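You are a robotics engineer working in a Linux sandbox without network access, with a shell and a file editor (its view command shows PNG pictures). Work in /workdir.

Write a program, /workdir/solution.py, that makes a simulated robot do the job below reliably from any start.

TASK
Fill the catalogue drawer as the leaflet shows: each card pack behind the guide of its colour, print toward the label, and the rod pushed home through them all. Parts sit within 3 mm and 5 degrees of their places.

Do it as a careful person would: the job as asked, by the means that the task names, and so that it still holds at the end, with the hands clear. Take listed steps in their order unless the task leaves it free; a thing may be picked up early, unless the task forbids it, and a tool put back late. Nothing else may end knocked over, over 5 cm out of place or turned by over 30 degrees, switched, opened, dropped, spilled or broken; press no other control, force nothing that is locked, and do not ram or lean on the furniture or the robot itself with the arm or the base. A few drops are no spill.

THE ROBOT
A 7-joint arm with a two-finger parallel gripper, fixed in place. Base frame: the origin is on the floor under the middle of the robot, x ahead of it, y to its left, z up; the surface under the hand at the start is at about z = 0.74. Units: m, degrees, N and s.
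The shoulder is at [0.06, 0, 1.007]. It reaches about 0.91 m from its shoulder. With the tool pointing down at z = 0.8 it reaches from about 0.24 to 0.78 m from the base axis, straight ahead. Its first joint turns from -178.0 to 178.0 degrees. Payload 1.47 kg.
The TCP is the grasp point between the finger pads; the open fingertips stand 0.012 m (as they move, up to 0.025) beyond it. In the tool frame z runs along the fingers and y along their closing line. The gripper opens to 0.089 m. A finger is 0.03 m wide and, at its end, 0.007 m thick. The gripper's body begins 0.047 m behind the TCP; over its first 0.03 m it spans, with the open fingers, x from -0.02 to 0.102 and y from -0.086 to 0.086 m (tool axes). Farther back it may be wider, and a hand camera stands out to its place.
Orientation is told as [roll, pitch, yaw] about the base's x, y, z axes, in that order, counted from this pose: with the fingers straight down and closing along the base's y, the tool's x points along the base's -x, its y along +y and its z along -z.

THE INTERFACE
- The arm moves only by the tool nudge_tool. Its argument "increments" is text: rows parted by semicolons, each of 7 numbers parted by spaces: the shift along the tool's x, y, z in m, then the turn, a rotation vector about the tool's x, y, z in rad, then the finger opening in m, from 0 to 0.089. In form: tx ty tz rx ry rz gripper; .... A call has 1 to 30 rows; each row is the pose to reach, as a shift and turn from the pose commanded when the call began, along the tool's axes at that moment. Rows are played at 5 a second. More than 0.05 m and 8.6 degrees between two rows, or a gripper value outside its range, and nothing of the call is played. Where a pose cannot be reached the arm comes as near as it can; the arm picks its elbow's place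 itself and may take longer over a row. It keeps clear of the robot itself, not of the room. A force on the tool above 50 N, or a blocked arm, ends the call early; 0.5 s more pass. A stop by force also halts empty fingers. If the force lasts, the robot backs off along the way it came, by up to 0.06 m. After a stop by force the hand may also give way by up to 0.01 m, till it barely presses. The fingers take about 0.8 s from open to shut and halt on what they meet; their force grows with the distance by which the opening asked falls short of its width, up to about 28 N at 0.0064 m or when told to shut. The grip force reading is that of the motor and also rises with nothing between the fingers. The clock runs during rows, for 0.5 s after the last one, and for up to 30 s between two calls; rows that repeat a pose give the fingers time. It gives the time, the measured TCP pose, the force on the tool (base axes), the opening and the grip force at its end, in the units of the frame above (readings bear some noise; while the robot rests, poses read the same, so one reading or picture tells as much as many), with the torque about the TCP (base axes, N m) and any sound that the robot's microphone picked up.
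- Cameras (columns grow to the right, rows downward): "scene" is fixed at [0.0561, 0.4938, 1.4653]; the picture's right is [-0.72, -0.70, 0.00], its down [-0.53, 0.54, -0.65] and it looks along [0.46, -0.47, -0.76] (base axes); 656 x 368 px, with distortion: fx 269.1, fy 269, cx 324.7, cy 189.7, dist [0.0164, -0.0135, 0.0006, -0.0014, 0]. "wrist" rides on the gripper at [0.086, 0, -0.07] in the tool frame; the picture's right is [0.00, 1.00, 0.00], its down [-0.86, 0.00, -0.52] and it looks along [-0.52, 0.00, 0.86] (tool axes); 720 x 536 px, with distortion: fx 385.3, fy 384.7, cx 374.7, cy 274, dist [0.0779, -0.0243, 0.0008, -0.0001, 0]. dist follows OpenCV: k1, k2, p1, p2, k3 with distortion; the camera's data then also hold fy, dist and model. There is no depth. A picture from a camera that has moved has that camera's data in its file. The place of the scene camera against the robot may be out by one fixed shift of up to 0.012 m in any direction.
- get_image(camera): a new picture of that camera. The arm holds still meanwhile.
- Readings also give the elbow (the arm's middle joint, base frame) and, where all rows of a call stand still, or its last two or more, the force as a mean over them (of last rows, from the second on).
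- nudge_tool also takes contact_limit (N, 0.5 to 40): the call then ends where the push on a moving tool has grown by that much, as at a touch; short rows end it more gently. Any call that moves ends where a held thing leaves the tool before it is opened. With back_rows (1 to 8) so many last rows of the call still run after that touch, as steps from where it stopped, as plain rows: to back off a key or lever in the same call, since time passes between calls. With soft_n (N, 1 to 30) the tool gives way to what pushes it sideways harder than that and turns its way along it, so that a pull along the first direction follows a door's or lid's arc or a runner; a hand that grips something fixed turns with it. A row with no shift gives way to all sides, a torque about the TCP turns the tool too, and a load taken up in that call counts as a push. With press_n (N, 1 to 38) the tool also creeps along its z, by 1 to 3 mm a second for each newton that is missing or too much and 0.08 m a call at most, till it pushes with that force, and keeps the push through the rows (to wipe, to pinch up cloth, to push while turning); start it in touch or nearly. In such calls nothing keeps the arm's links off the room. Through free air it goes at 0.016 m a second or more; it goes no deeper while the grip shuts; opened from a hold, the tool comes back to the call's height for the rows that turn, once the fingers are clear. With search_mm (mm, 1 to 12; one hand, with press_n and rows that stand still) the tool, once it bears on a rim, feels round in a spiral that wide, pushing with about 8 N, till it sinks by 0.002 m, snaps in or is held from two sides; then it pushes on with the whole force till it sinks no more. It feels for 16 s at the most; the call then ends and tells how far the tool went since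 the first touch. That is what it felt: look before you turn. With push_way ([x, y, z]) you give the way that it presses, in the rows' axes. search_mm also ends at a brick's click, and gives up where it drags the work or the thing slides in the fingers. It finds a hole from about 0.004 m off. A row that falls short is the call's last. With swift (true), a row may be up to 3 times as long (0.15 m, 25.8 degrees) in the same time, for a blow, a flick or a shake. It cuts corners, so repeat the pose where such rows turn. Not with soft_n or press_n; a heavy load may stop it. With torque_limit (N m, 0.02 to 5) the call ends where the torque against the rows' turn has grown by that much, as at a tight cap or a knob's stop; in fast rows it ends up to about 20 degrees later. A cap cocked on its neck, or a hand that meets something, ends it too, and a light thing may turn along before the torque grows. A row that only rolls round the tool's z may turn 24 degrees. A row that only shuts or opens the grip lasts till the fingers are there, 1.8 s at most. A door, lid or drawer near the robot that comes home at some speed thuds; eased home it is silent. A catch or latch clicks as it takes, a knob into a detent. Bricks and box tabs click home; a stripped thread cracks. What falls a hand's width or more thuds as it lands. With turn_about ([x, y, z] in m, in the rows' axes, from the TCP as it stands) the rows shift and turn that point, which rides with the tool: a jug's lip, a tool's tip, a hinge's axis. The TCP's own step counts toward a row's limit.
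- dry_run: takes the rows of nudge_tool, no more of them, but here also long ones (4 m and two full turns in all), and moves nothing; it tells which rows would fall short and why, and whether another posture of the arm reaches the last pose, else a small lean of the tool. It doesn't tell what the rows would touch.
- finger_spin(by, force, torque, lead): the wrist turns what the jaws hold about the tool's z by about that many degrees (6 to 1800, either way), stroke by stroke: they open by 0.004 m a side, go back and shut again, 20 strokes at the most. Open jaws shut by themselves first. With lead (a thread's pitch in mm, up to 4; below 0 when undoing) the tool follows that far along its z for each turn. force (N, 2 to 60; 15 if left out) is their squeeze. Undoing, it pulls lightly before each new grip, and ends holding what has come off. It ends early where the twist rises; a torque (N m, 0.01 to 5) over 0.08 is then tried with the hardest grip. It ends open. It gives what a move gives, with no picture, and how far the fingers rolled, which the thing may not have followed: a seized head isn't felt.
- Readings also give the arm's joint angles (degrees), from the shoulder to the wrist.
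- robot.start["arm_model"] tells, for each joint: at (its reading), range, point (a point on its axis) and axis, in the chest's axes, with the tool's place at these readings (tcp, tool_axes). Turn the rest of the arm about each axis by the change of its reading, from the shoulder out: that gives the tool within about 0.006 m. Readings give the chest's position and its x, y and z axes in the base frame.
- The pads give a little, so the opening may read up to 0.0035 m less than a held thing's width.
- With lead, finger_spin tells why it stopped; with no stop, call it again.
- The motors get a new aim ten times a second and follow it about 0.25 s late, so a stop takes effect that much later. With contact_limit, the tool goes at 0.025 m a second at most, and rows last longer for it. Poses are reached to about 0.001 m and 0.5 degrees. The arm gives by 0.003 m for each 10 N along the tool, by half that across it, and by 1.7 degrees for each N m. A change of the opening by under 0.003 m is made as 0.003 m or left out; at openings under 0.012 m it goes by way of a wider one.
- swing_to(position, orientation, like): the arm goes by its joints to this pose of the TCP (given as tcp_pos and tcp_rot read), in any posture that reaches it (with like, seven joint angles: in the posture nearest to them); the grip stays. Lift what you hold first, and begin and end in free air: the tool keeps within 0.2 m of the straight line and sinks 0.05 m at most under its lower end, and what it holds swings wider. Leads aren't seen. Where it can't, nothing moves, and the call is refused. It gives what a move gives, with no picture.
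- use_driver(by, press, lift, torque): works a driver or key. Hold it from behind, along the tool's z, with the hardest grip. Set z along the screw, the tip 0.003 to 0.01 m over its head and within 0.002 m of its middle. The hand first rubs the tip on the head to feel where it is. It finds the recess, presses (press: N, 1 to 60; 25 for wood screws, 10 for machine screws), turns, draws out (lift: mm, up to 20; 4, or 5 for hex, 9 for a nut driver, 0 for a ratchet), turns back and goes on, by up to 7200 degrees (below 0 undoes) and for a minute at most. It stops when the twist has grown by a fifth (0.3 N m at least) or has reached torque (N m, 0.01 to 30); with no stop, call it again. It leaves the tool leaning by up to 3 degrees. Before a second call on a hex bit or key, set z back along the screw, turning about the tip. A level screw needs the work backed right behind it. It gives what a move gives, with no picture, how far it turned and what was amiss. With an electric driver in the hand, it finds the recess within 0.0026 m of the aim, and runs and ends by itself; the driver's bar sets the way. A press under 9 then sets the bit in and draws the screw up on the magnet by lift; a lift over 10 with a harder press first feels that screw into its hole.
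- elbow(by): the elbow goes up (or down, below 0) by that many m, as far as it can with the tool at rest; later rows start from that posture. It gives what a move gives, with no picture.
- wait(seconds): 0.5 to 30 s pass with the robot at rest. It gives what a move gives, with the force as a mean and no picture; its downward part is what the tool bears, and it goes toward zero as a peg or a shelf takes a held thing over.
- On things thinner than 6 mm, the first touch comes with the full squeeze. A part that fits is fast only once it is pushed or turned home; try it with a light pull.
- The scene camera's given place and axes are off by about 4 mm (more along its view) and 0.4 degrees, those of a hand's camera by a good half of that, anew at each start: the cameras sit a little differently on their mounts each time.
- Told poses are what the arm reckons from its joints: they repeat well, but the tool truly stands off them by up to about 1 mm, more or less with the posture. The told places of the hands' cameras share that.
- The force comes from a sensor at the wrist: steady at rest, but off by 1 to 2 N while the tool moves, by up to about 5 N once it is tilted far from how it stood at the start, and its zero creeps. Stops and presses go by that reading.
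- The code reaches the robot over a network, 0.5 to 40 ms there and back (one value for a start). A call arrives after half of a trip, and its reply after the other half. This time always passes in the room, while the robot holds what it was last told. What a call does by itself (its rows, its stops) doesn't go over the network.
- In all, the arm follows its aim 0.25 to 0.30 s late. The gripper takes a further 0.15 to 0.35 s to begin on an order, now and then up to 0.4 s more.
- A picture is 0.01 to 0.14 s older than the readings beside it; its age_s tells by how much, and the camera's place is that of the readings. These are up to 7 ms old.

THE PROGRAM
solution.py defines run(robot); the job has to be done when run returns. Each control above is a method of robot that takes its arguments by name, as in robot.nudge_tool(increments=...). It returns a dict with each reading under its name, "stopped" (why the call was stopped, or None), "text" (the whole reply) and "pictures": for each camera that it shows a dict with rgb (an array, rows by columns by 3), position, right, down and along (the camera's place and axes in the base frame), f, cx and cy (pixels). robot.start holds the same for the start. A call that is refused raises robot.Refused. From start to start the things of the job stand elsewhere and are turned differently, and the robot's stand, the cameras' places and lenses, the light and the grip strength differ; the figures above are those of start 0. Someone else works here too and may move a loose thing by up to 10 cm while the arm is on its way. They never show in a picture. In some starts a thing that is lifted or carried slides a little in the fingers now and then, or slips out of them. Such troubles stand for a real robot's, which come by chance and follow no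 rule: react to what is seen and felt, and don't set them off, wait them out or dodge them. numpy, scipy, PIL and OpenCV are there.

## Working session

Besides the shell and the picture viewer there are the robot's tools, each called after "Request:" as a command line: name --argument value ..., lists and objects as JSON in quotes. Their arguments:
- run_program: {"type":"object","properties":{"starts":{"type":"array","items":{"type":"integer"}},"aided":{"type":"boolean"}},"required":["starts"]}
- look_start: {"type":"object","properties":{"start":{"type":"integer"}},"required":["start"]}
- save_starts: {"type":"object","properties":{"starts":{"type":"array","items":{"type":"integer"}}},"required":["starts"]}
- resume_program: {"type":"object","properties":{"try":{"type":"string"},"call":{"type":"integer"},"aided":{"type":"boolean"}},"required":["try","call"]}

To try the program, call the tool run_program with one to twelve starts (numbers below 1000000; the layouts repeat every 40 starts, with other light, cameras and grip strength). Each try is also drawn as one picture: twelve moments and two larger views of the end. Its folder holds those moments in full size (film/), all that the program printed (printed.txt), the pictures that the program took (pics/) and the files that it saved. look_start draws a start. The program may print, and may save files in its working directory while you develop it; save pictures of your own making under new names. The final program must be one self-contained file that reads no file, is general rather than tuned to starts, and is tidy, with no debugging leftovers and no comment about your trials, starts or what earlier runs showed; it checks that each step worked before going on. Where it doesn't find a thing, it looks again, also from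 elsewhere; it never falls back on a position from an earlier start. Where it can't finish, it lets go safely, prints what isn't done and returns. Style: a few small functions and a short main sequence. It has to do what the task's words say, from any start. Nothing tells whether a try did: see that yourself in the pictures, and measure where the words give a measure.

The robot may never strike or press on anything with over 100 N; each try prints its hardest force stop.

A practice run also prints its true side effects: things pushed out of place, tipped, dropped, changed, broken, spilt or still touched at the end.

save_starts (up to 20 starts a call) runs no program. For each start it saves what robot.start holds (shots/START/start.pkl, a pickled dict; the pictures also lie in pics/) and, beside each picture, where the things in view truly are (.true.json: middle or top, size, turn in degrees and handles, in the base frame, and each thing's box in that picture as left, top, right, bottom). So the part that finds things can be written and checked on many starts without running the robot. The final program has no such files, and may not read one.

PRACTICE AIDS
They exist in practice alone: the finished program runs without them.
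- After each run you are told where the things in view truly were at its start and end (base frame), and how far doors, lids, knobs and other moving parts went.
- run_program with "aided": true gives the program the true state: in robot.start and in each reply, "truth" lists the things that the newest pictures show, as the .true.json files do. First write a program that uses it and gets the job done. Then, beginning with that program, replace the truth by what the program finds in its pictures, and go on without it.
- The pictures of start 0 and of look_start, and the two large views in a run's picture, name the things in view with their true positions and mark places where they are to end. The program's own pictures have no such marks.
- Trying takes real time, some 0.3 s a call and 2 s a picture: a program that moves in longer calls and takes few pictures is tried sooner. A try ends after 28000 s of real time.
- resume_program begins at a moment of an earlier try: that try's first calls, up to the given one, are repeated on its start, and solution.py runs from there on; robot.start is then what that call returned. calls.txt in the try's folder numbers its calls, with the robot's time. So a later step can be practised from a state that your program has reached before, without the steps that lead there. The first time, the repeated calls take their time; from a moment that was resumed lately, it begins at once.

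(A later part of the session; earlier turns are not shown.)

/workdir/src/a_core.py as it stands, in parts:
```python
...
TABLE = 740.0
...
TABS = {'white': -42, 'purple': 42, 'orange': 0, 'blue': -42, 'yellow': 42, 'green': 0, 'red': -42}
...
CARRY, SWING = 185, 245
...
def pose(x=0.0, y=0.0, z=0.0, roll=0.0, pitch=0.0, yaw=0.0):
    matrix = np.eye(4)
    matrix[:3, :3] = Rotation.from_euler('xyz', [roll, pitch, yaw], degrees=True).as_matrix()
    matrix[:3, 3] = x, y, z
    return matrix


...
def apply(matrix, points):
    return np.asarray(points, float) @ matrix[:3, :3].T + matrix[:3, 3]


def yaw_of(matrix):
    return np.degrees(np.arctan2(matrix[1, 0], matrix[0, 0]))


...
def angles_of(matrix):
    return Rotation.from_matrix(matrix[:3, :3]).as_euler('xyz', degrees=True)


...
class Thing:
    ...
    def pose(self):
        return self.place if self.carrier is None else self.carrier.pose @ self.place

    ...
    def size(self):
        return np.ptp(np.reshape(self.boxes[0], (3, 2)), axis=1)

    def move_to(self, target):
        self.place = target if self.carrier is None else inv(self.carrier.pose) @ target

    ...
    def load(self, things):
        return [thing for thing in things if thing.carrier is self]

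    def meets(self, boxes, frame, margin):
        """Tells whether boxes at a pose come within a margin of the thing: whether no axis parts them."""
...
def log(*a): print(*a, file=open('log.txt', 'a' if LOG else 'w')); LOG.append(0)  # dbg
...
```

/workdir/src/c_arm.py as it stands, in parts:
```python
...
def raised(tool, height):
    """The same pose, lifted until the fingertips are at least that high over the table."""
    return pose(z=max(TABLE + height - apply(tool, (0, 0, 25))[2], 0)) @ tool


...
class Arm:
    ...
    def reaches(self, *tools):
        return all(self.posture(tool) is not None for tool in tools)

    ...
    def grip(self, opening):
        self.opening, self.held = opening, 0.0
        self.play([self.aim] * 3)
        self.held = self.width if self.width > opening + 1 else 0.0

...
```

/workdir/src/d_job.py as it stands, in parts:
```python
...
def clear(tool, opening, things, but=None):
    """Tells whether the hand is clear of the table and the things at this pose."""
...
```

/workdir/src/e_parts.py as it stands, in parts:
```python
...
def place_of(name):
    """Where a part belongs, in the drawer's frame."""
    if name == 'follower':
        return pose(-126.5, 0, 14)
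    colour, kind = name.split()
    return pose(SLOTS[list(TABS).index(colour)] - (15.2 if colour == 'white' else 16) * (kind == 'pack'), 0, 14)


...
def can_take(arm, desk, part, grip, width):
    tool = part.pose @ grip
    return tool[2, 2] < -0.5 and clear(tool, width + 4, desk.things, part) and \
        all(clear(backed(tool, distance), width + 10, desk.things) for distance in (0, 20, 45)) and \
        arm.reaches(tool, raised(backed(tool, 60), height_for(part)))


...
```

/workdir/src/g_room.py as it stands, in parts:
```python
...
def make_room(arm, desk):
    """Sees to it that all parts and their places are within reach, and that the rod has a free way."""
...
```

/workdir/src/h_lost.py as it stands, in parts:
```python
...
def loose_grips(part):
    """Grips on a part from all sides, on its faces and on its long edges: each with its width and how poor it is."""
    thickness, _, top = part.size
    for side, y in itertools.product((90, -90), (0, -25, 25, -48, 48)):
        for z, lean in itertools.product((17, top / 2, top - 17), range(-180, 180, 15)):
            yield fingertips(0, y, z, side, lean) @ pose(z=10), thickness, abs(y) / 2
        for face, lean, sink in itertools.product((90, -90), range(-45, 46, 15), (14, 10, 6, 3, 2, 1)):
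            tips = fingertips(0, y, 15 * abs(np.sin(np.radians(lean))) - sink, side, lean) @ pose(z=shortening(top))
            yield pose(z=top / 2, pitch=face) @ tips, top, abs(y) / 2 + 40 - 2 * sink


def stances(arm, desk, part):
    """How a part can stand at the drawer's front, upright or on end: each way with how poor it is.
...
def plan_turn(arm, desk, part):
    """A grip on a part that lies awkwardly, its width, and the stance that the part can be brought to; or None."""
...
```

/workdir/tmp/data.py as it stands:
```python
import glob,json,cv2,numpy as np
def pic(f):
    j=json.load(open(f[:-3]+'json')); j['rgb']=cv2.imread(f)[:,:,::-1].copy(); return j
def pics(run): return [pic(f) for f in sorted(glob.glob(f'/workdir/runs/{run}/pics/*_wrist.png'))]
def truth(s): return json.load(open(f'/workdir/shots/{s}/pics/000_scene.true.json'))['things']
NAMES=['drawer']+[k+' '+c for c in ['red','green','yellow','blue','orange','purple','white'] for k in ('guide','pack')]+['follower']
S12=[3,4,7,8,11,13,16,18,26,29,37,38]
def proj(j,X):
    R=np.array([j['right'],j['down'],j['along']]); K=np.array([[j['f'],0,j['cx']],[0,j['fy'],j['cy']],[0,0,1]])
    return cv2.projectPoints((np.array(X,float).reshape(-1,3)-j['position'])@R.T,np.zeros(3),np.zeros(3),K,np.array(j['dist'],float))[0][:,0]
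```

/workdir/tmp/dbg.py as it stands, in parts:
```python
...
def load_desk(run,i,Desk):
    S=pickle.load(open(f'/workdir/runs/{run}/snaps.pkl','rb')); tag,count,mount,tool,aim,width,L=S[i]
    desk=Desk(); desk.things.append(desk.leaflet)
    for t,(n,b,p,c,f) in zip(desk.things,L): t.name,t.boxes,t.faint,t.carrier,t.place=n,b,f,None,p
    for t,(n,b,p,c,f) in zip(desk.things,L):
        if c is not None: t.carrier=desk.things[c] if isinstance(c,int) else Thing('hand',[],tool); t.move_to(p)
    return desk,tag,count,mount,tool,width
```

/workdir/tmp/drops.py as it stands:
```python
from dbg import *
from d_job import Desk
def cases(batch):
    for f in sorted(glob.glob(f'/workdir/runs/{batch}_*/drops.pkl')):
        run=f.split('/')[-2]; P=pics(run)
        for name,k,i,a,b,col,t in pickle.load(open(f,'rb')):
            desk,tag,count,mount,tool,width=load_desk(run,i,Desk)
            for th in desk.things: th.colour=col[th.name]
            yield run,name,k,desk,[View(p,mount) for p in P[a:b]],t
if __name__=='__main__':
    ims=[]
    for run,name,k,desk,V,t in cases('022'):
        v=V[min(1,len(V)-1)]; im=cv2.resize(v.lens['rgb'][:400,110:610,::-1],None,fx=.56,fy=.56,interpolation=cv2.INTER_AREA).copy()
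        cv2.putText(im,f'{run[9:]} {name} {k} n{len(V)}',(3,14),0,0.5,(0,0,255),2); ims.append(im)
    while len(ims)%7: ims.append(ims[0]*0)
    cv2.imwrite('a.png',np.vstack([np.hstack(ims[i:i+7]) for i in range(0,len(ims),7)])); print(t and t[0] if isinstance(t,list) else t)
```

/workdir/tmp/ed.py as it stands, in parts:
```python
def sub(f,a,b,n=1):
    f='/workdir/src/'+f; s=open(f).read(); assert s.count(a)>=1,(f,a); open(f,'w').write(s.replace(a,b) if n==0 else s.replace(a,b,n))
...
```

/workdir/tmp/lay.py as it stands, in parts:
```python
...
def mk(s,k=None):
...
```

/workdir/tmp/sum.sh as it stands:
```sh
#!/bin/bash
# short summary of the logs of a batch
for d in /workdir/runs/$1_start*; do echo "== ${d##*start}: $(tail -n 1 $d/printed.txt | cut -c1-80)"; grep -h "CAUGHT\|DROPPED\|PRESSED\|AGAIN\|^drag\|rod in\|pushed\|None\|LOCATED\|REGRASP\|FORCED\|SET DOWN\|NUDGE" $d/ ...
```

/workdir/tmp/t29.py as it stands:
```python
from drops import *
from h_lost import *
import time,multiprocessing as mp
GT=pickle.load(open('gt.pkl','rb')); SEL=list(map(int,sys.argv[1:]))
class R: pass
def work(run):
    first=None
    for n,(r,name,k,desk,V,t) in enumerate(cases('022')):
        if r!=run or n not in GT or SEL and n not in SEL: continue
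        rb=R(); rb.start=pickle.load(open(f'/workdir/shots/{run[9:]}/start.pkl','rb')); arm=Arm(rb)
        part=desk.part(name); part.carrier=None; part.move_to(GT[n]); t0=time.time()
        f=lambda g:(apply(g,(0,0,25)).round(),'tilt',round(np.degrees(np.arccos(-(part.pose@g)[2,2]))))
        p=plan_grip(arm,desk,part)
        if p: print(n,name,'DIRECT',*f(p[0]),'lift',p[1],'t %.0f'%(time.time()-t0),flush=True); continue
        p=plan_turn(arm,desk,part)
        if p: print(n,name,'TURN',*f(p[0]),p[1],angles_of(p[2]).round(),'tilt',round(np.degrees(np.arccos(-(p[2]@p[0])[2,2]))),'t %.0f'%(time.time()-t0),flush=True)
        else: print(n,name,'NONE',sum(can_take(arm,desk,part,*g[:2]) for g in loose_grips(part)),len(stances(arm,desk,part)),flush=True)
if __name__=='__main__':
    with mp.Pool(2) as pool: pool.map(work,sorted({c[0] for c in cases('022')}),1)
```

Request:
run_program --starts '[122,158,31,118]'

```text
start 122: the program ran to its end; ended at 1434 s after 775 calls; force stops 0; side effects: none; picture: runs/032_start122/film.png
truly, at the start (base frame, m): catalogue drawer middle [0.605, 0.014, 0.787], turned -105.0 degrees; guide card middle [0.553, -0.376, 0.793], turned -67.0 degrees; card pack middle [0.671, 0.374, 0.783], turned -105.0 degrees; guide card middle [0.595, -0.476, 0.793], turned -67.0 degrees; card pack middle [0.43, 0.447, 0.783], turned -83.0 degrees; guide card middle [0.511, -0.277, 0.793], turned -67.0 degrees; card pack middle [0.449, 0.28, 0.783], turned -83.0 degrees; guide card middle [0.567, -0.41, 0.793], turned -67.0 degrees; card pack middle [0.656, 0.32, 0.783], turned -105.0 degrees; guide card middle [0.525, -0.31, 0.793], turned -67.0 degrees; card pack middle [0.443, 0.335, 0.783], turned -83.0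 degrees; guide card middle [0.581, -0.443, 0.793], turned -67.0 degrees; card pack middle [0.686, 0.428, 0.783], turned -105.0 degrees; guide card middle [0.539, -0.343, 0.793], turned -67.0 degrees; card pack middle [0.437, 0.391, 0.783], turned -83.0 degrees; follower block middle [0.642, 0.266, 0.785], turned -105.0 degrees
truly, at the end (base frame, m): catalogue drawer middle [0.605, 0.015, 0.787], turned -123.0 degrees; guide card middle [0.549, -0.07, 0.801], turned -123.0 degrees; card pack middle [0.559, -0.057, 0.791], turned -123.0 degrees; guide card middle [0.567, -0.043, 0.801], turned -123.0 degrees; card pack middle [0.574, -0.031, 0.791], turned -123.0 degrees; guide card middle [0.584, -0.016, 0.801], turned -123.0 degrees; card pack middle [0.592, -0.004, 0.791], turned -124.0 degrees; guide card middle [0.603, 0.01, 0.801], turned -123.0 degrees; card pack middle [0.611, 0.023, 0.791], turned -123.0 degrees; guide card middle [0.62, 0.037, 0.801], turned -123.0 degrees; card pack middle [0.627, 0.049, 0.791], turned -123.0 degrees; guide card middle [0.637, 0.063, 0.801], turned -123.0 degrees; card pack middle [0.646, 0.077, 0.791], turned -123.0 degrees; guide card middle [0.525, -0.168, 0.741], turned 159.0 degrees; card pack middle [0.663, 0.103, 0.791], turned -123.0 degrees; follower block middle [0.675, 0.12, 0.793], turned -124.0 degrees
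Stopped, as the white guide does not go in. Not in place: white guide, rod

start 158: the program ran to its end; ended at 662 s after 405 calls; force stops 0; side effects: none; picture: runs/032_start158/film.png
truly, at the start (base frame, m): catalogue drawer middle [0.68, 0.012, 0.787], turned -83.0 degrees; guide card middle [0.529, -0.379, 0.793], turned -88.0 degrees; card pack middle [0.73, 0.349, 0.783], turned -89.0 degrees; guide card middle [0.533, -0.487, 0.793], turned -88.0 degrees; card pack middle [0.496, 0.351, 0.783], turned -93.0 degrees; guide card middle [0.524, -0.271, 0.793], turned -88.0 degrees; card pack middle [0.487, 0.183, 0.783], turned -93.0 degrees; guide card middle [0.53, -0.415, 0.793], turned -88.0 degrees; card pack middle [0.731, 0.293, 0.783], turned -89.0 degrees; guide card middle [0.526, -0.307, 0.793], turned -88.0 degrees; card pack middle [0.49, 0.239, 0.783], turned -93.0 degrees; guide card middle [0.531, -0.451, 0.793], turned -88.0 degrees; card pack middle [0.729, 0.405, 0.783], turned -89.0 degrees; guide card middle [0.527, -0.343, 0.793], turned -88.0 degrees; card pack middle [0.493, 0.295, 0.783], turned -93.0 degrees; follower block middle [0.732, 0.237, 0.785], turned -89.0 degrees
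truly, at the end (base frame, m): catalogue drawer middle [0.68, 0.012, 0.787], turned -83.0 degrees; guide card middle [0.694, -0.088, 0.801], turned -83.0 degrees; card pack middle [0.692, -0.074, 0.791], turned -83.0 degrees; guide card middle [0.689, -0.057, 0.801], turned -83.0 degrees; card pack middle [0.686, -0.041, 0.791], turned -83.0 degrees; guide card middle [0.686, -0.025, 0.801], turned -83.0 degrees; card pack middle [0.683, -0.009, 0.791], turned -83.0 degrees; guide card middle [0.681, 0.007, 0.801], turned -83.0 degrees; card pack middle [0.679, 0.026, 0.791], turned -83.0 degrees; guide card middle [0.678, 0.039, 0.801], turned -83.0 degrees; card pack middle [0.674, 0.055, 0.791], turned -83.0 degrees; guide card middle [0.673, 0.071, 0.801], turned -83.0 degrees; card pack middle [0.672, 0.087, 0.791], turned -84.0 degrees; guide card middle [0.669, 0.102, 0.801], turned -83.0 degrees; card pack middle [0.668, 0.117, 0.791], turned -82.0 degrees; follower block middle [0.665, 0.138, 0.793], turned -83.0 degrees
The drawer is filled and the rod is home.

start 31: the program ran to its end; ended at 709 s after 438 calls; force stops 0; side effects: none; picture: runs/032_start31/film.png
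truly, at the start (base frame, m): catalogue drawer middle [0.541, -0.002, 0.787], turned -98.0 degrees; guide card middle [0.385, -0.35, 0.793], turned -75.0 degrees; card pack middle [0.552, 0.337, 0.783], turned -86.0 degrees; guide card middle [0.412, -0.455, 0.793], turned -75.0 degrees; card pack middle [0.358, 0.444, 0.783], turned -91.0 degrees; guide card middle [0.357, -0.246, 0.793], turned -75.0 degrees; card pack middle [0.354, 0.276, 0.783], turned -91.0 degrees; guide card middle [0.394, -0.385, 0.793], turned -75.0 degrees; card pack middle [0.556, 0.281, 0.783], turned -86.0 degrees; guide card middle [0.366, -0.281, 0.793], turned -75.0 degrees; card pack middle [0.355, 0.332, 0.783], turned -91.0 degrees; guide card middle [0.403, -0.42, 0.793], turned -75.0 degrees; card pack middle [0.549, 0.393, 0.783], turned -86.0 degrees; guide card middle [0.376, -0.315, 0.793], turned -75.0 degrees; card pack middle [0.357, 0.388, 0.783], turned -91.0 degrees; follower block middle [0.559, 0.225, 0.785], turned -86.0 degrees
truly, at the end (base frame, m): catalogue drawer middle [0.541, -0.002, 0.787], turned -92.0 degrees; guide card middle [0.537, -0.103, 0.801], turned -92.0 degrees; card pack middle [0.538, -0.086, 0.791], turned -93.0 degrees; guide card middle [0.539, -0.072, 0.801], turned -92.0 degrees; card pack middle [0.538, -0.056, 0.791], turned -92.0 degrees; guide card middle [0.54, -0.04, 0.801], turned -93.0 degrees; card pack middle [0.54, -0.023, 0.791], turned -93.0 degrees; guide card middle [0.54, -0.008, 0.801], turned -92.0 degrees; card pack middle [0.542, 0.008, 0.791], turned -92.0 degrees; guide card middle [0.542, 0.025, 0.801], turned -92.0 degrees; card pack middle [0.542, 0.043, 0.791], turned -92.0 degrees; guide card middle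 [0.543, 0.057, 0.801], turned -92.0 degrees; card pack middle [0.544, 0.072, 0.791], turned -92.0 degrees; guide card middle [0.544, 0.089, 0.801], turned -92.0 degrees; card pack middle [0.545, 0.103, 0.791], turned -93.0 degrees; follower block middle [0.546, 0.125, 0.793], turned -92.0 degrees
The drawer is filled and the rod is home.

start 118: the program ran to its end; ended at 958 s after 558 calls; force stops 0; side effects: none; picture: runs/032_start118/film.png
truly, at the start (base frame, m): catalogue drawer middle [0.68, 0.012, 0.787], turned -83.0 degrees; guide card middle [0.529, -0.379, 0.793], turned -88.0 degrees; card pack middle [0.73, 0.349, 0.783], turned -89.0 degrees; guide card middle [0.533, -0.487, 0.793], turned -88.0 degrees; card pack middle [0.496, 0.351, 0.783], turned -93.0 degrees; guide card middle [0.524, -0.271, 0.793], turned -88.0 degrees; card pack middle [0.487, 0.183, 0.783], turned -93.0 degrees; guide card middle [0.53, -0.415, 0.793], turned -88.0 degrees; card pack middle [0.731, 0.293, 0.783], turned -89.0 degrees; guide card middle [0.526, -0.307, 0.793], turned -88.0 degrees; card pack middle [0.49, 0.239, 0.783], turned -93.0 degrees; guide card middle [0.531, -0.451, 0.793], turned -88.0 degrees; card pack middle [0.729, 0.405, 0.783], turned -89.0 degrees; guide card middle [0.527, -0.343, 0.793], turned -88.0 degrees; card pack middle [0.493, 0.295, 0.783], turned -93.0 degrees; follower block middle [0.732, 0.237, 0.785], turned -89.0 degrees
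truly, at the end (base frame, m): catalogue drawer middle [0.681, 0.012, 0.787], turned -83.0 degrees; guide card middle [0.694, -0.089, 0.801], turned -83.0 degrees; card pack middle [0.692, -0.073, 0.791], turned -83.0 degrees; guide card middle [0.69, -0.057, 0.801], turned -83.0 degrees; card pack middle [0.686, -0.04, 0.791], turned -83.0 degrees; guide card middle [0.686, -0.026, 0.801], turned -83.0 degrees; card pack middle [0.683, -0.009, 0.791], turned -83.0 degrees; guide card middle [0.682, 0.006, 0.801], turned -83.0 degrees; card pack middle [0.681, 0.02, 0.791], turned -83.0 degrees; guide card middle [0.678, 0.038, 0.801], turned -83.0 degrees; card pack middle [0.676, 0.051, 0.791], turned -83.0 degrees; guide card middle [0.674, 0.07, 0.801], turned -83.0 degrees; card pack middle [0.672, 0.085, 0.791], turned -82.0 degrees; guide card middle [0.669, 0.101, 0.801], turned -83.0 degrees; card pack middle [0.667, 0.115, 0.791], turned -83.0 degrees; follower block middle [0.664, 0.137, 0.793], turned -83.0 degrees
The drawer is filled and the rod is home.
```

```bash
cd /workdir && tmp/sum.sh 032 130 60
```

```text
== 118: The drawer is filled and the rod is home.
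DROPPED stopped in row 17: [672.2  66.9 949.8] 213.0 chest axes: [[
LOCATED purple guide 0.84 0.75 [649.  -12.3 808.1] [111.2 -89.7 136.2]
REGRASP 75 [179.9 -30.3 -22.5] [-90. -12. 180.]
SET DOWN purple guide [-0.4  0.7  2.9] [0.8, 1.0, -0.5]
LOCATED purple guide 0.73 0.24 [729.  -88.4 821.6] [-90.6 -11.3  96.7]
PRESSED orange pack [-1.2 -1.  -1. ]
CAUGHT yellow guide True
CAUGHT yellow guide True
CAUGHT yellow guide True
CAUGHT yellow guide True
LOCATED yellow guide 0.79 0.21 [664.6 -76.1 786.6] [-30.8  25.4 -83.3]
CAUGHT red guide True
   rod in [-24.1   0.2  24.1] [0.2, -0.5, 0.8] [0.09, 0.11, 0.04]
   pushed 273.0 [2.0, -4.2, 0.7]
== 122: Stopped, as the white guide does not go in. Not in place: white guide, rod
drag drawer drawer [ 0.1 -0.5] -18 [180.   0. 180.]
AGAIN drawer 0.78 [ 0.1 -0.4] -0.1
DROPPED stopped in row 12: [618.4 -44.5 950. ] 161.4 heard: thud
LOCATED white guide 0.97 0.47 [ 596.4 -139.   740.3] [  4.7  88.8 -90.7]
LOCATED white guide 0.99 0.48 [ 596.6 -138.6  741.3] [143.9  89.7  48.3]
CAUGHT blue guide True
CAUGHT blue guide True
LOCATED white guide 0.97 0.45 [ 596.5 -138.7  741.5] [164.8  89.5  69.2]
NUDGE white guide [ 592.8 -176.   742.2] 174 0 90
LOCATED white guide 0.97 0.44 [ 558.7 -135.4  741.8] [159.1  89.2  63.5]
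REGRASP 75 [179.2  15.3 174.2] [-90.  12.   0.]
LOCATED white guide 0.96 0.45 [ 561.  -133.2  741.8] [161.3  89.   65.5]
REGRASP 75 [179.1  15.3 174. ] [-90.  12.   0.]
LOCATED white guide 0.94 0.45 [ 563.7 -130.6  741.7] [168.8  89.1  72.6]
LOCATED white guide 0.96 0.44 [ 563.6 -130.6  741.8] [166.8  89.   70.5]
NUDGE white guide [ 559.5 -167.9  742.1] 174 0 90
LOCATED white guide 0.96 0.42 [ 525.5 -126.7  741.5] [161.4  89.1  64.9]
REGRASP 75 [179.1  15.3 173.3] [-90.  12.   0.]
LOCATED white guide 0.94 0.43 [ 527.8 -123.7  742. ] [160.5  89.2  64.1]
REGRASP 75 [179.2  15.3 173.3] [-90.  12.   0.]
LOCATED white guide 0.95 0.43 [ 529.1 -122.8  741.7] [159.2  89.1  62.4]
REGRASP 75 [179.1  15.3 173. ] [-90.  12.   0.]
LOCATED white guide 0.94 0.43 [ 529.4 -122.6  741.7] [159.6  89.2  62.6]
REGRASP 75 [179.2  15.3 172.8] [-90.  12.   0.]
LOCATED white guide 0.93 0.43 [ 529.5 -122.6  741.6] [162.9  89.2  65.6]
REGRASP 75 [179.2  15.2 172.6] [-90.  12.   0.]
LOCATED white guide 0.92 0.43 [ 529.5 -122.7  741.5] [165.6  89.2  68.3]
REGRASP 75 [179.2  15.2 172.5] [-90.  12.   0.]
LOCATED white guide 0.95 0.43 [ 530.1 -122.5  741.7] [162.5  89.2  65. ]
REGRASP 75 [179.2  15.2 172.2] [-90.  12.   0.]
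LOCATED white guide 0.95 0.43 [ 530.3 -122.4  741.9] [160.8  89.   63.1]
REGRASP 75 [179.   15.3 172. ] [-90.  12.   0.]
LOCATED white guide 0.94 0.43 [ 530.5 -122.2  741.6] [162.3  89.1  64.3]
REGRASP 75 [179.1  15.3 171.8] [-90.  12.   0.]
LOCATED white guide 0.94 0.43 [ 530.8 -121.9  741.7] [158.9  89.   60.8]
REGRASP 75 [179.1  15.3 171.7] [-90.  12.   0.]
LOCATED white guide 0.95 0.43 [ 531.1 -122.   741.8] [157.2  89.   59. ]
REGRASP 75 [179.1  15.4 171.5] [-90.  12.   0.]
== 158: The drawer is filled and the rod is home.
   rod in [-24.8   0.8  23.1] [-0.6, -0.5, -0.5] [0.1, -0.05, 0.03]
   pushed 272.2 [-0.2, -1.7, -0.3]
== 31: The drawer is filled and the rod is home.
drag drawer drawer [-0.3  0.1] 6 [180.   0. 180.]
AGAIN drawer 0.81 [-0.3 -0.5] -0.1
   rod in [-24.4   0.5  24. ] [0.8, -0.5, -0.8] [-0.02, -0.15, -0.09]
   pushed 273.1 [-0.5, -3.6, 0.1]
```

View /workdir/runs/032_start122/film.png

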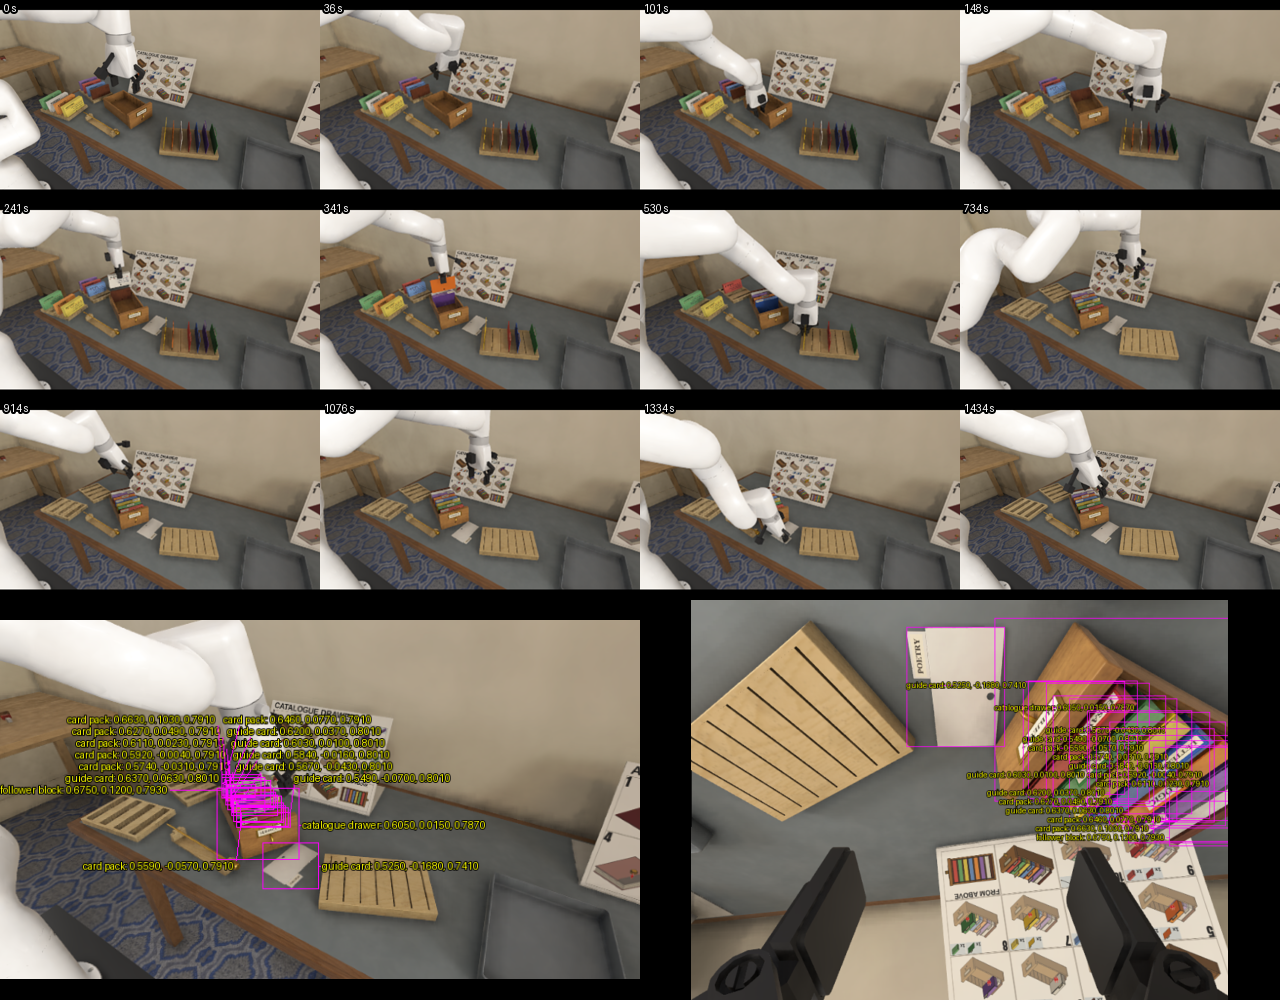

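```bash
cd /workdir && grep -n -A4 "REGRASP" runs/032_start122/log.txt | cut -c1-150 | head -70; grep -rn -A3 "REGRASP 75" runs/02[5-9]*/log.txt runs/03[01]*/log.txt | grep -A3 "REGRASP" | grep -i "guide grip\|gripped" | cut -c1-170 | head -60
```

```text
195:REGRASP 75 [179.2  15.3 174.2] [-90.  12.   0.]
196-white guide grip [  4.6 -46.   37.5] [-90.   0. -75.] t 795.8
197-  swing True [-53.1, -12.1, 28.0, 125.5, 14.7, 52.2, 153.3] [-22.8  -9.5   0.  124.7   6.7  50.5 159.2]
198-   gripped 72.4 1.7 [-2.5, -0.6, 4.2]
199-LOCATED white guide 0.96 0.45 [ 561.  -133.2  741.8] [161.3  89.   65.5]
--
201:REGRASP 75 [179.1  15.3 174. ] [-90.  12.   0.]
202-white guide grip [  4.6 -46.   37.5] [-90.   0. -75.] t 841.9
203-   gripped 72.4 2.2 [-1.3, -1.2, 3.5]
204-LOCATED white guide 0.94 0.45 [ 563.7 -130.6  741.7] [168.8  89.1  72.6]
205-   drawer 0.86 [0.1 0.3] 0.0
--
214:REGRASP 75 [179.1  15.3 173.3] [-90.  12.   0.]
215-white guide grip [  4.6 -46.   37.5] [-90.   0. -75.] t 959.0
216-   gripped 72.8 2.2 [-1.3, -1.4, 4.4]
217-LOCATED white guide 0.94 0.43 [ 527.8 -123.7  742. ] [160.5  89.2  64.1]
218-   drawer 0.85 [0.  0.1] 0.0
219:REGRASP 75 [179.2  15.3 173.3] [-90.  12.   0.]
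220-white guide grip [  4.6 -46.   37.5] [-90.   0. -75.] t 1003.0
221-   gripped 72.4 2.4 [-0.7, -1.7, 3.0]
222-LOCATED white guide 0.95 0.43 [ 529.1 -122.8  741.7] [159.2  89.1  62.4]
223-   drawer 0.87 [-0.2 -0.2] -0.0
224:REGRASP 75 [179.1  15.3 173. ] [-90.  12.   0.]
225-white guide grip [  4.6 -46.   37.5] [-90.   0. -75.] t 1048.5
226-   gripped 72.8 2.4 [-1.8, -1.7, 3.9]
227-LOCATED white guide 0.94 0.43 [ 529.4 -122.6  741.7] [159.6  89.2  62.6]
228-   drawer 0.87 [0.2 0.2] 0.0
229:REGRASP 75 [179.2  15.3 172.8] [-90.  12.   0.]
230-white guide grip [  4.6 -46.   37.5] [-90.   0. -75.] t 1093.2
231-   gripped 72.8 2.2 [-1.6, -1.8, 3.6]
232-  swing True [11.6, 3.9, -21.0, 105.3, 1.7, 71.1, -83.0] [ -8.5   5.2   0.  103.4   0.   71.3 -81.6]
233-LOCATED white guide 0.93 0.43 [ 529.5 -122.6  741.6] [162.9  89.2  65.6]
--
235:REGRASP 75 [179.2  15.2 172.6] [-90.  12.   0.]
236-white guide grip [  4.6 -46.   37.5] [-90.   0. -75.] t 1139.6
237-   gripped 72.8 2.3 [-1.5, -1.6, 3.6]
238-  swing True [-35.4, 22.4, 21.5, 81.9, -8.1, 77.4, 3.4] [-18.6  22.6   0.   80.1   0.   77.3  -1.7]
239-  swing True [12.0, 3.9, -21.3, 105.3, 1.5, 71.0, -82.9] [ -8.5   5.2   0.  103.5   0.   71.3 -81.6]
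--
242:REGRASP 75 [179.2  15.2 172.5] [-90.  12.   0.]
243-white guide grip [  4.6 -46.   37.5] [-90.   0. -75.] t 1186.2
244-   gripped 72.8 2.5 [-1.0, -1.6, 3.3]
245-LOCATED white guide 0.95 0.43 [ 530.1 -122.5  741.7] [162.5  89.2  65. ]
246-   drawer 0.86 [ 0.3 -0.1] 0.0
247:REGRASP 75 [179.2  15.2 172.2] [-90.  12.   0.]
248-white guide grip [  4.6 -46.   37.5] [-90.   0. -75.] t 1230.8
249-   gripped 72.8 2.3 [-1.9, -2.3, 3.7]
250-LOCATED white guide 0.95 0.43 [ 530.3 -122.4  741.9] [160.8  89.   63.1]
251-   drawer 0.86 [-0.3  0.2] -0.0
252:REGRASP 75 [179.   15.3 172. ] [-90.  12.   0.]
253-white guide grip [  4.6 -46.   37.5] [-90.   0. -75.] t 1275.5
254-   gripped 72.8 2.7 [-1.7, -2.1, 3.7]
255-LOCATED white guide 0.94 0.43 [ 530.5 -122.2  741.6] [162.3  89.1  64.3]
256-   drawer 0.86 [ 0.1 -0. ] 0.0
257:REGRASP 75 [179.1  15.3 171.8] [-90.  12.   0.]
258-white guide grip [  4.6 -46.   37.5] [-90.   0. -75.] t 1320.5
259-   gripped 72.8 2.4 [-1.8, -2.2, 4.1]
260-LOCATED white guide 0.94 0.43 [ 530.8 -121.9  741.7] [158.9  89.   60.8]
261-   drawer 0.87 [-0.1 -0.1] 0.0
262:REGRASP 75 [179.1  15.3 171.7] [-90.  12.   0.]
263-white guide grip [  4.6 -46.   37.5] [-90.   0. -75.] t 1365.6
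264-   gripped 72.8 2.1 [-1.7, -2.1, 3.6]
265-LOCATED white guide 0.95 0.43 [ 531.1 -122.   741.8] [157.2  89.   59. ]
266-   drawer 0.85 [0.1 0.1] -0.0
267:REGRASP 75 [179.1  15.4 171.5] [-90.  12.   0.]
268-white guide grip [  4.6 -46.   37.5] [-90.   0. -75.] t 1410.6
269-   gripped 72.8 2.5 [-1.6, -2.0, 4.2]
runs/031_start0/log.txt-191-   gripped 75.2 17.1 [-0.5, 0.1, 4.1]
runs/031_start27/log.txt-50-   gripped 74.7 21.0 [-0.2, 1.4, 0.3]
runs/031_start34/log.txt-163-   gripped 74.9 16.6 [0.6, 0.1, 0.1]
runs/031_start34/log.txt-175-   gripped 74.9 16.4 [1.2, -0.4, -0.1]
```

```bash
cd /workdir && cat tmp/t33.py | head -40; cat tmp/lib0.py | head -30; cat tmp/ed.py
```

```text
from dbg import *
from h_lost import *
class R: pass
run,name=sys.argv[1],sys.argv[2]
S=pickle.load(open(f'/workdir/runs/{run}/snaps.pkl','rb'))
if len(sys.argv)<4:
    L=[l for l in open(f'/workdir/runs/{run}/log.txt') if l.startswith('LOCATED')]
    for i,l in zip([i for i,s in enumerate(S) if s[0]=='located'],L): print(i,l.strip()) if name in l else 0
    sys.exit()
desk,tag,count,mount,tool,width=load_desk(run,int(sys.argv[3]),Desk)
rb=R(); rb.start=pickle.load(open(f'/workdir/shots/{int(run[9:])%40}/start.pkl','rb')); arm=Arm(rb)
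part=desk.part(name)
others = [thing for thing in desk.things if thing is not part]
grips = [grip for grip in loose_grips(part) if can_take(arm, desk, part, *grip[:2])]
St=stances(arm,desk,part); print(len(grips),[angles_of(p).round() for p in St], desk.drawer.pose[:3,3].round(), yaw_of(desk.drawer.pose), part.pose.round(1))
seen=set()
for g,w,poor in grips:
    key=tuple(angles_of(g).round().tolist())
    if key in seen: continue
    seen.add(key)
    for p in St:
        tool=desk.drawer.pose@p@g
        if tool[2,2]<0.1: print('  ',w,apply(g,(0,0,25)).round(),key,angles_of(p).round(),'pick tilt',round(np.degrees(np.arccos(-(part.pose@g)[2,2]))),'tilt',round(np.degrees(np.arccos(-tool[2,2]))),clear(tool,min(w+12,89),others),arm.reaches(tool),arm.reaches(raised(tool,SWING)),'camera up',round(tool[2,0],1))
import numpy as np, cv2, pickle
from scipy.spatial.transform import Rotation as Rot
R0=np.diag([-1.,1,-1])
def rpy(r,p,y): return Rot.from_euler('xyz',[r,p,y],degrees=True).as_matrix()@R0
class Arm:
    def __init__(s,robot):
        s.r=robot; s.last=robot.start; s.sync(); s.grip=0.089
    def sync(s):
        s.p=np.array(s.last['tcp_pos'],float); s.R=rpy(*s.last['tcp_rot'])
    def rows(s,p,R,g,step=0.04,ang=8):
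        d=s.R.T@(np.array(p)-s.p); w=Rot.from_matrix(s.R.T@R).as_rotvec()
        n=int(max(1,np.ceil(np.linalg.norm(d)/step),np.ceil(np.degrees(np.linalg.norm(w))/ang)))
        return [np.r_[d*i/n,w*i/n,g] for i in range(1,n+1)]
    def go(s,p,R=None,g=None,step=0.04,**kw):
        R=s.R if R is None else R
        g=s.grip if g is None else g
        rows=s.rows(p,R,g,step)
        if len(rows)>30:
            r=rows[len(rows)//2]
            s.go(s.p+s.R@r[:3],s.R@Rot.from_rotvec(r[3:6]).as_matrix(),g,step,**kw)
            return s.go(p,R,g,step,**kw)
        s.last=s.r.nudge_tool(increments='; '.join(' '.join('%.5f'%v for v in r) for r in rows),**kw)
        s.grip=g
        s.p=np.array(p,float); s.R=R
        e=np.linalg.norm(s.p-s.last['tcp_pos'])
        print('go',np.round(p,4),'->',s.last['tcp_pos'],s.last['tcp_rot'],'F',s.last['force'],'w',s.last['width'],'t',s.last['time_s'],s.last['stopped'],s.last['joint angles'],list(s.last.get('pictures',{})))
        if s.last['stopped'] or e>0.004: print(s.last['text']); s.sync()
        return s.last
    def look(s,target,dist,yaw,tilt):
        # camera axis tilted 'tilt' degrees from straight down, heading yaw
def sub(f,a,b,n=1):
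    f='/workdir/src/'+f; s=open(f).read(); assert s.count(a)>=1,(f,a); open(f,'w').write(s.replace(a,b) if n==0 else s.replace(a,b,n))
def cut(f,a,b,new):
    f='/workdir/src/'+f; s=open(f).read(); i=s.index(a); j=s.index(b,i) if b else len(s); open(f,'w').write(s[:i]+new+s[j:])
```

```bash
cd /workdir && PYTHONPATH=/workdir/tmp python - <<'E'
from ed import *
sub('h_lost.py','''        for face, lean, sink in itertools.product((90, -90), range(-45, 46, 15), (14, 10, 6, 3, 2, 1)):
''','''        if any(tab[2] - 20 < y < tab[3] + 20 for tab in part.boxes[1:]):
            continue
        for face, lean, sink in itertools.product((90, -90), range(-45, 46, 15), (14, 10, 6, 3, 2, 1)):
''')
E
cat > tmp/t36.py <<'E'
from dbg import *
from h_lost import *
import time
class R: pass
run,name=sys.argv[1],sys.argv[2]
S=pickle.load(open(f'/workdir/runs/{run}/snaps.pkl','rb'))
if len(sys.argv)<4:
    L=[l for l in open(f'/workdir/runs/{run}/log.txt') if l.startswith('LOCATED')]
    for i,l in zip([i for i,s in enumerate(S) if s[0]=='located'],L): print(i,l.strip()) if name in l else 0
    sys.exit()
for k in sys.argv[3:]:
    desk,tag,count,mount,tool,width=load_desk(run,int(k),Desk)
    rb=R(); rb.start=pickle.load(open(f'/workdir/shots/{int(run[9:])%40}/start.pkl','rb')); arm=Arm(rb)
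    part=desk.part(name); lies=part.pose
    t=time.time(); p=plan_turn(arm,desk,part); print(k,'plan',p and (apply(p[0],(0,0,25)),angles_of(lies@p[0]),angles_of(p[2])),round(time.time()-t,1))
    for way in range(0,360,45):
        part.move_to(pose(*apply(pose(yaw=way),(45,0,0)))@lies)
        hit=[t.name for t in desk.things if t is not part and t.meets(part.boxes,part.pose,0)]
        p=plan_turn(arm,desk,part); print('  ',way,hit,p and (apply(p[0],(0,0,25)),angles_of(part.pose@p[0]),angles_of(p[2])))
    part.move_to(lies)
E
cd tmp && python t36.py 032_start122 "white guide" | head -9
```

```text
6 LOCATED white guide 0.97 0.47 [ 596.4 -139.   740.3] [  4.7  88.8 -90.7]
7 LOCATED white guide 0.99 0.48 [ 596.6 -138.6  741.3] [143.9  89.7  48.3]
49 LOCATED white guide 0.97 0.45 [ 596.5 -138.7  741.5] [164.8  89.5  69.2]
50 LOCATED white guide 0.97 0.44 [ 558.7 -135.4  741.8] [159.1  89.2  63.5]
51 LOCATED white guide 0.96 0.45 [ 561.  -133.2  741.8] [161.3  89.   65.5]
52 LOCATED white guide 0.94 0.45 [ 563.7 -130.6  741.7] [168.8  89.1  72.6]
53 LOCATED white guide 0.96 0.44 [ 563.6 -130.6  741.8] [166.8  89.   70.5]
54 LOCATED white guide 0.96 0.42 [ 525.5 -126.7  741.5] [161.4  89.1  64.9]
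55 LOCATED white guide 0.94 0.43 [ 527.8 -123.7  742. ] [160.5  89.2  64.1]
```

```bash
cd /workdir/tmp && timeout 500 python t36.py 032_start122 "white guide" 7 49 50 54
```

```text
7 plan None 1.6
   0 [] None
   45 ['drawer'] None
   90 ['drawer'] None
   135 ['drawer'] None
   180 [] None
   225 ['guide stand'] None
   270 ['guide stand'] None
   315 ['guide stand'] None
49 plan None 2.1
   0 [] None
   45 ['drawer'] None
   90 ['drawer'] None
   135 ['drawer'] None
   180 [] None
   225 ['guide stand'] None
   270 ['guide stand'] None
   315 ['guide stand'] None
50 plan None 1.9
   0 [] None
   45 ['drawer'] None
   90 ['drawer'] None
   135 ['drawer'] None
   180 [] None
   225 ['guide stand'] None
   270 ['guide stand'] None
   315 ['guide stand'] None
54 plan None 2.0
   0 ['drawer'] None
   45 ['drawer'] None
   90 ['drawer'] None
   135 ['drawer'] None
   180 [] None
   225 ['guide stand'] None
   270 ['guide stand'] None
   315 ['guide stand'] None
```

```bash
cd /workdir/tmp && cat > t37.py <<'E'
from dbg import *
from h_lost import *
class R: pass
run,name=sys.argv[1],sys.argv[2]
desk,tag,count,mount,tool,width=load_desk(run,int(sys.argv[3]),Desk)
rb=R(); rb.start=pickle.load(open(f'/workdir/shots/{int(run[9:])%40}/start.pkl','rb')); arm=Arm(rb)
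part=desk.part(name)
if len(sys.argv)>4: part.move_to(pose(float(sys.argv[4]),float(sys.argv[5]))@part.pose)
others = [thing for thing in desk.things if thing is not part]
grips = [grip for grip in loose_grips(part) if can_take(arm, desk, part, *grip[:2])]
St=stances(arm,desk,part); print(len(grips),[(angles_of(p).round(),q) for p,q in St], desk.drawer.pose[:3,3].round(), yaw_of(desk.drawer.pose), part.pose.round(1))
seen=set()
for g,w,poor in grips:
    key=tuple(angles_of(g).round().tolist())
    if key in seen: continue
    seen.add(key)
    for p,_ in St:
        tool=desk.drawer.pose@p@g
        if tool[2,2]<0.1: print('  ',w,apply(g,(0,0,25)).round(),key,angles_of(p).round(),'pick tilt',round(np.degrees(np.arccos(-(part.pose@g)[2,2]))),'tilt',round(np.degrees(np.arccos(-tool[2,2]))),clear(tool,min(w+12,89),others),arm.reaches(tool),arm.reaches(raised(tool,SWING)),'camera up',round(tool[2,0],1))
E
python t37.py 032_start122 "white guide" 54 -45 0
```

```text
8 [(array([-90.,  12.,   0.]), 0), (array([-90., -12., 180.]), 0)] [605.  15. 740.] -123.59161089401995 [[   0.     1.    -0.1  480.5]
 [   0.    -0.1   -1.  -126.7]
 [  -1.     0.    -0.   741.5]
 [   0.     0.     0.     1. ]]
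   75 [ 5. 27. 37.] (90.0, -0.0, 105.0) [-90.  12.   0.] pick tilt 15 tilt 63 False True True camera up -0.9
   75 [ 5. 27. 37.] (90.0, -0.0, 105.0) [-90. -12. 180.] pick tilt 15 tilt 87 False True True camera up -1.0
   75 [ 0. 29. 38.] (90.0, 0.0, 120.0) [-90.  12.   0.] pick tilt 30 tilt 48 False True True camera up -0.7
   75 [ 0. 29. 38.] (90.0, 0.0, 120.0) [-90. -12. 180.] pick tilt 30 tilt 72 False True True camera up -1.0
   75 [-4. 30. 38.] (90.0, -0.0, 135.0) [-90.  12.   0.] pick tilt 45 tilt 33 False True True camera up -0.5
   75 [-4. 30. 38.] (90.0, -0.0, 135.0) [-90. -12. 180.] pick tilt 45 tilt 57 False True True camera up -0.8
   75 [ 5. 27. 38.] (-90.0, 0.0, -75.0) [-90.  12.   0.] pick tilt 15 tilt 63 False True True camera up 0.9
   75 [ 5. 27. 38.] (-90.0, 0.0, -75.0) [-90. -12. 180.] pick tilt 15 tilt 87 False True True camera up 1.0
   75 [ 9. 25. 38.] (-90.0, 0.0, -90.0) [-90.  12.   0.] pick tilt 1 tilt 78 False True True camera up 1.0
   75 [ 0. 52. 38.] (-90.0, 0.0, -60.0) [-90.  12.   0.] pick tilt 30 tilt 48 False True True camera up 0.7
   75 [ 0. 52. 38.] (-90.0, 0.0, -60.0) [-90. -12. 180.] pick tilt 30 tilt 72 False True True camera up 1.0
```

```bash
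cd /workdir/tmp && cat lay.py; echo -----; cat dbg.py | head -30; echo ----; wc -l drops.py t29.py t32.py; cat t32.py
```

```text
import sys; sys.path.insert(0,'/workdir/tmp')
from dbg import *
import a_core,b_find,c_arm,d_job,e_parts,f_rod,g_room
from g_room import *
RL=pickle.load(open('/workdir/tmp/RL.pkl','rb'))
class R: pass
def mk(s,k=None):
    r=R(); r.start=pickle.load(open(f'/workdir/shots/{s}/start.pkl','rb')); arm=Arm(r); desk=Desk(); desk.things.append(desk.leaflet)
    T=truth(s); N=dict(zip(NAMES,T)); desk.drawer.move_to(tpose(N['drawer']))
    groups=[['guide '+c for c in TABS],['pack '+c for c in ('yellow','orange','white','green')],['follower']+['pack '+c for c in ('blue','red','purple')]]
    for st,g in zip(desk.stands,groups):
        st.move_to(pose(*np.mean([N[n]['centre'][:2] for n in g],0)*1e3,TABLE,yaw=N[g[0]]['yaw']))
        for p,n in zip(st.load(desk.things),g):
            p.name=' '.join(n.split()[::-1]); p.move_to(tpose(N[n],TABLE+6))
            if 'guide' in n: m=TABS[n.split()[1]]; p.boxes=GUIDE+[(-1,1,m-22.5,m+22.5,75,94)]
            if n=='follower': p.boxes=FOLLOWER
    if s in RL and k is None: rest,L=RL[s]
    else:
        rng=np.random.default_rng(s+100*(k or 0))
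        for _ in range(200):
            a,b=rng.choice([x for x in RL if x!=37],2); off=lambda q: pose(*(desk.drawer.pose-tpose(truth(q)[0]))[:3,3])
            rest,L=off(a)@RL[a][0],off(b)@RL[b][1]; desk.rest.move_to(rest); desk.leaflet.move_to(L)
            if not any(t.meets([(-272,20,-20,20,9,11)],rest,15) or t.meets([(-210,210,0,60,9,11)],L,15) for t in [desk.drawer]+desk.stands): break
    desk.rest.move_to(rest); desk.leaflet.move_to(L)
    return arm,desk
if __name__=='__main__':
    import time
    out=[]
    def fake(arm,desk,thing,goal):
        ok=[(held.name) for held,opening,grip in handles(desk,thing) if clear(thing.pose @ grip, opening, desk.things, held) and arm.reaches(*(raised(place @ grip, z) for z in (0, 130) for place in (thing.pose, goal)))]
        e=inv(thing.pose)@goal; out.append((thing.name[:6],*np.round(e[:2,3]).astype(int).tolist(),round(yaw_of(e)),len(ok))); thing.move_to(goal)
    g_room.drag=fake
    for s in map(int,sys.argv[1:]) if sys.argv[1:] else range(40):
        arm,desk=mk(s); t=time.time(); out.clear()
        try: make_room(arm,desk); pr=plan_rod(arm,desk)
        except Failed as f: pr=str(f)
        t=time.time()-t; bad=[]; lifts=[0]; leans=set()
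        for n in ['follower']+[f'{c} {k}' for c in TABS for k in ('guide','pack')]:
            p=desk.part(n); g=plan_grip(arm,desk,p)
            if g is None: bad.append(n)
            else:
                leans.add(round(np.degrees(np.arccos(-g[0][2,2]))))
                if 'pack' in n: lifts.append(g[1])
            p.carrier,p.place=desk.drawer,place_of(n)
        print(s,*out,pr,round(t,1),bad or '','lean',max(leans),'lift',max(lifts),flush=True)
-----
import sys; sys.path.insert(0,'/workdir/src'); sys.path.insert(0,'/workdir/tmp')
from a_core import *
from data import *
import data
np.set_printoptions(precision=2,suppress=True,linewidth=170)
def draw(v,things,only=None,s=2,mask=True):
    im=cv2.resize(v.lens['rgb'][:,:,::-1],None,fx=s,fy=s,interpolation=cv2.INTER_CUBIC).copy()
    for t in (only or things):
        p,d=outline(t.boxes); P=apply(t.pose,p); ok=v.sees(P,things)
        for x,y in v.project(P[ok]): cv2.circle(im,(int(((x+.5)*s-.5)*16),int(((y+.5)*s-.5)*16)),12,(0,255,0),-1,cv2.LINE_AA,4)
    if mask:
        c,_=cv2.findContours(v.free,cv2.RETR_LIST,cv2.CHAIN_APPROX_SIMPLE); cv2.drawContours(im,[(k*s).astype(np.int32) for k in c],-1,(255,0,255),1)
    return im
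def tpose(t,z=TABLE): return pose(t['centre'][0]*1e3,t['centre'][1]*1e3,z,yaw=t['yaw'])
import pickle
def load_desk(run,i,Desk):
    S=pickle.load(open(f'/workdir/runs/{run}/snaps.pkl','rb')); tag,count,mount,tool,aim,width,L=S[i]
    desk=Desk(); desk.things.append(desk.leaflet)
    for t,(n,b,p,c,f) in zip(desk.things,L): t.name,t.boxes,t.faint,t.carrier,t.place=n,b,f,None,p
    for t,(n,b,p,c,f) in zip(desk.things,L):
        if c is not None: t.carrier=desk.things[c] if isinstance(c,int) else Thing('hand',[],tool); t.move_to(p)
    return desk,tag,count,mount,tool,width
----
  16 drops.py
  19 t29.py
  19 t32.py
  54 total
from drops import *
from h_lost import *
GT=pickle.load(open('gt.pkl','rb')); SEL=list(map(int,sys.argv[1:]))
class R: pass
for n,(run,name,k,desk,V,t) in enumerate(cases('022')):
    if n not in SEL: continue
    rb=R(); rb.start=pickle.load(open(f'/workdir/shots/{run[9:]}/start.pkl','rb')); arm=Arm(rb)
    part=desk.part(name); part.carrier=None; part.move_to(GT[n])
    others = [thing for thing in desk.things if thing is not part]
    grips = [grip for grip in loose_grips(part) if can_take(arm, desk, part, *grip[:2])]
    S=stances(arm,desk,part); print(n,[angles_of(p).round() for p in S], desk.drawer.pose[:3,3].round(), yaw_of(desk.drawer.pose))
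    seen=set()
    for g,w,poor in grips:
        key=tuple(angles_of(g).round())
        if key in seen: continue
        seen.add(key)
        for p in S:
            tool=desk.drawer.pose@p@g
            print('  ',w,apply(g,(0,0,25)).round(),key,'pick tilt',round(np.degrees(np.arccos(-(part.pose@g)[2,2]))),'tilt',round(np.degrees(np.arccos(-tool[2,2]))),clear(tool,min(w+12,89),others),arm.reaches(tool),arm.reaches(raised(tool,SWING)),'camera up',round(tool[2,0],1))
```

```bash
cd /workdir/tmp && cat > t38.py <<'E'
from lay import *
from h_lost import *
import h_lost, time
def fake(arm,desk,thing,goal): thing.move_to(goal)
g_room.drag=fake
ORDER=['follower']+[f'{c} {k}' for c in TABS for k in ('guide','pack')]
def case(s,kind,seed):
    rng=np.random.default_rng(1000*seed+s); arm,desk=mk(s); make_room(arm,desk)
    i=rng.choice([i for i,n in enumerate(ORDER) if kind in n])
    for n in ORDER[:i]: p=desk.part(n); p.carrier,p.place=desk.drawer,place_of(n)
    part=desk.part(ORDER[i]); a=part.pose[:2,3]; b=(desk.drawer.pose@place_of(part.name))[:2,3]; part.carrier=None
    others=[t for t in desk.things if t is not part]
    for _ in range(500):
        c=a+(b-a)*rng.random()+rng.normal(0,45,2)
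        P=pose(*c,TABLE+part.size[0]/2+0.3,yaw=rng.uniform(0,360))@pose(pitch=rng.choice([90,-90]))@pose(z=-37.5)
        if not any(t.meets(part.boxes,P,0) for t in others): break
    part.move_to(P); return arm,desk,part,others
if __name__=='__main__':
  kind=sys.argv[1]
  for s in range(int(sys.argv[2]),40,2):
    arm,desk,part,others=case(s,kind,0); lies=part.pose; t=time.time()
    res='direct' if plan_turn(arm,desk,part) else None
    st=len(stances(arm,desk,part))
    if not res:
        for turn,distance,way in itertools.product((0,45,-45,90,-90),(40,80,130),range(0,360,30)):
            path=[pose(*apply(pose(yaw=way),(d,0,0)))@lies for d in range(10,distance+1,10)]
            c=apply(path[-1],(0,0,37.5)); path.append(pose(*c,yaw=turn)@pose(*-c)@path[-1])
            if any(t.meets(part.boxes,p,0) for t in others for p in path): continue
            part.move_to(path[-1])
            if plan_turn(arm,desk,part): res=(turn,distance,way); break
            if time.time()-t>100: break
    print(s,part.name,apply(lies,(0,0,37))[:2].round(),'stances',st,res,round(time.time()-t),flush=True)
E
(OMP_NUM_THREADS=1 timeout 560 python t38.py guide 0 > l0.txt 2>&1 &  OMP_NUM_THREADS=1 timeout 560 python t38.py guide 1 > l1.txt 2>&1; wait); cat l0.txt l1.txt
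```

```text
0 green guide [ 598. -486.] stances 1 direct 4
2 green guide [ 606. -208.] stances 2 (-45, 80, 330) 18
4 green guide [ 440. -637.] stances 1 None 101
6 blue guide [ 540. -192.] stances 4 (0, 80, 300) 2
8 green guide [ 516. -189.] stances 1 (0, 80, 300) 16
10 green guide [ 587. -165.] stances 1 (-45, 40, 0) 75
12 yellow guide [ 557. -283.] stances 1 (0, 40, 0) 7
14 purple guide [ 621. -347.] stances 1 None 4
16 blue guide [ 718. -290.] stances 1 None 102
18 red guide [ 387. -358.] stances 1 direct 5
20 red guide [ 643. -263.] stances 1 None 11
22 green guide [ 569. -286.] stances 1 (0, 40, 90) 14
24 orange guide [ 583. -188.] stances 1 (-45, 40, 180) 30
26 red guide [ 710. -302.] stances 1 None 4
28 yellow guide [ 533. -187.] stances 1 None 4
30 white guide [ 503. -230.] stances 1 None 3
1 blue guide [ 699. -359.] stances 1 None 100
3 green guide [ 661. -207.] stances 1 None 3
5 yellow guide [ 683. -306.] stances 1 None 100
7 red guide [ 609. -185.] stances 1 None 14
9 orange guide [ 570. -220.] stances 1 direct 4
11 white guide [ 570. -136.] stances 1 None 3
13 red guide [ 583. -313.] stances 1 None 101
15 red guide [ 562. -230.] stances 1 None 101
17 green guide [ 622. -310.] stances 1 None 100
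19 yellow guide [ 503. -157.] stances 1 direct 2
```

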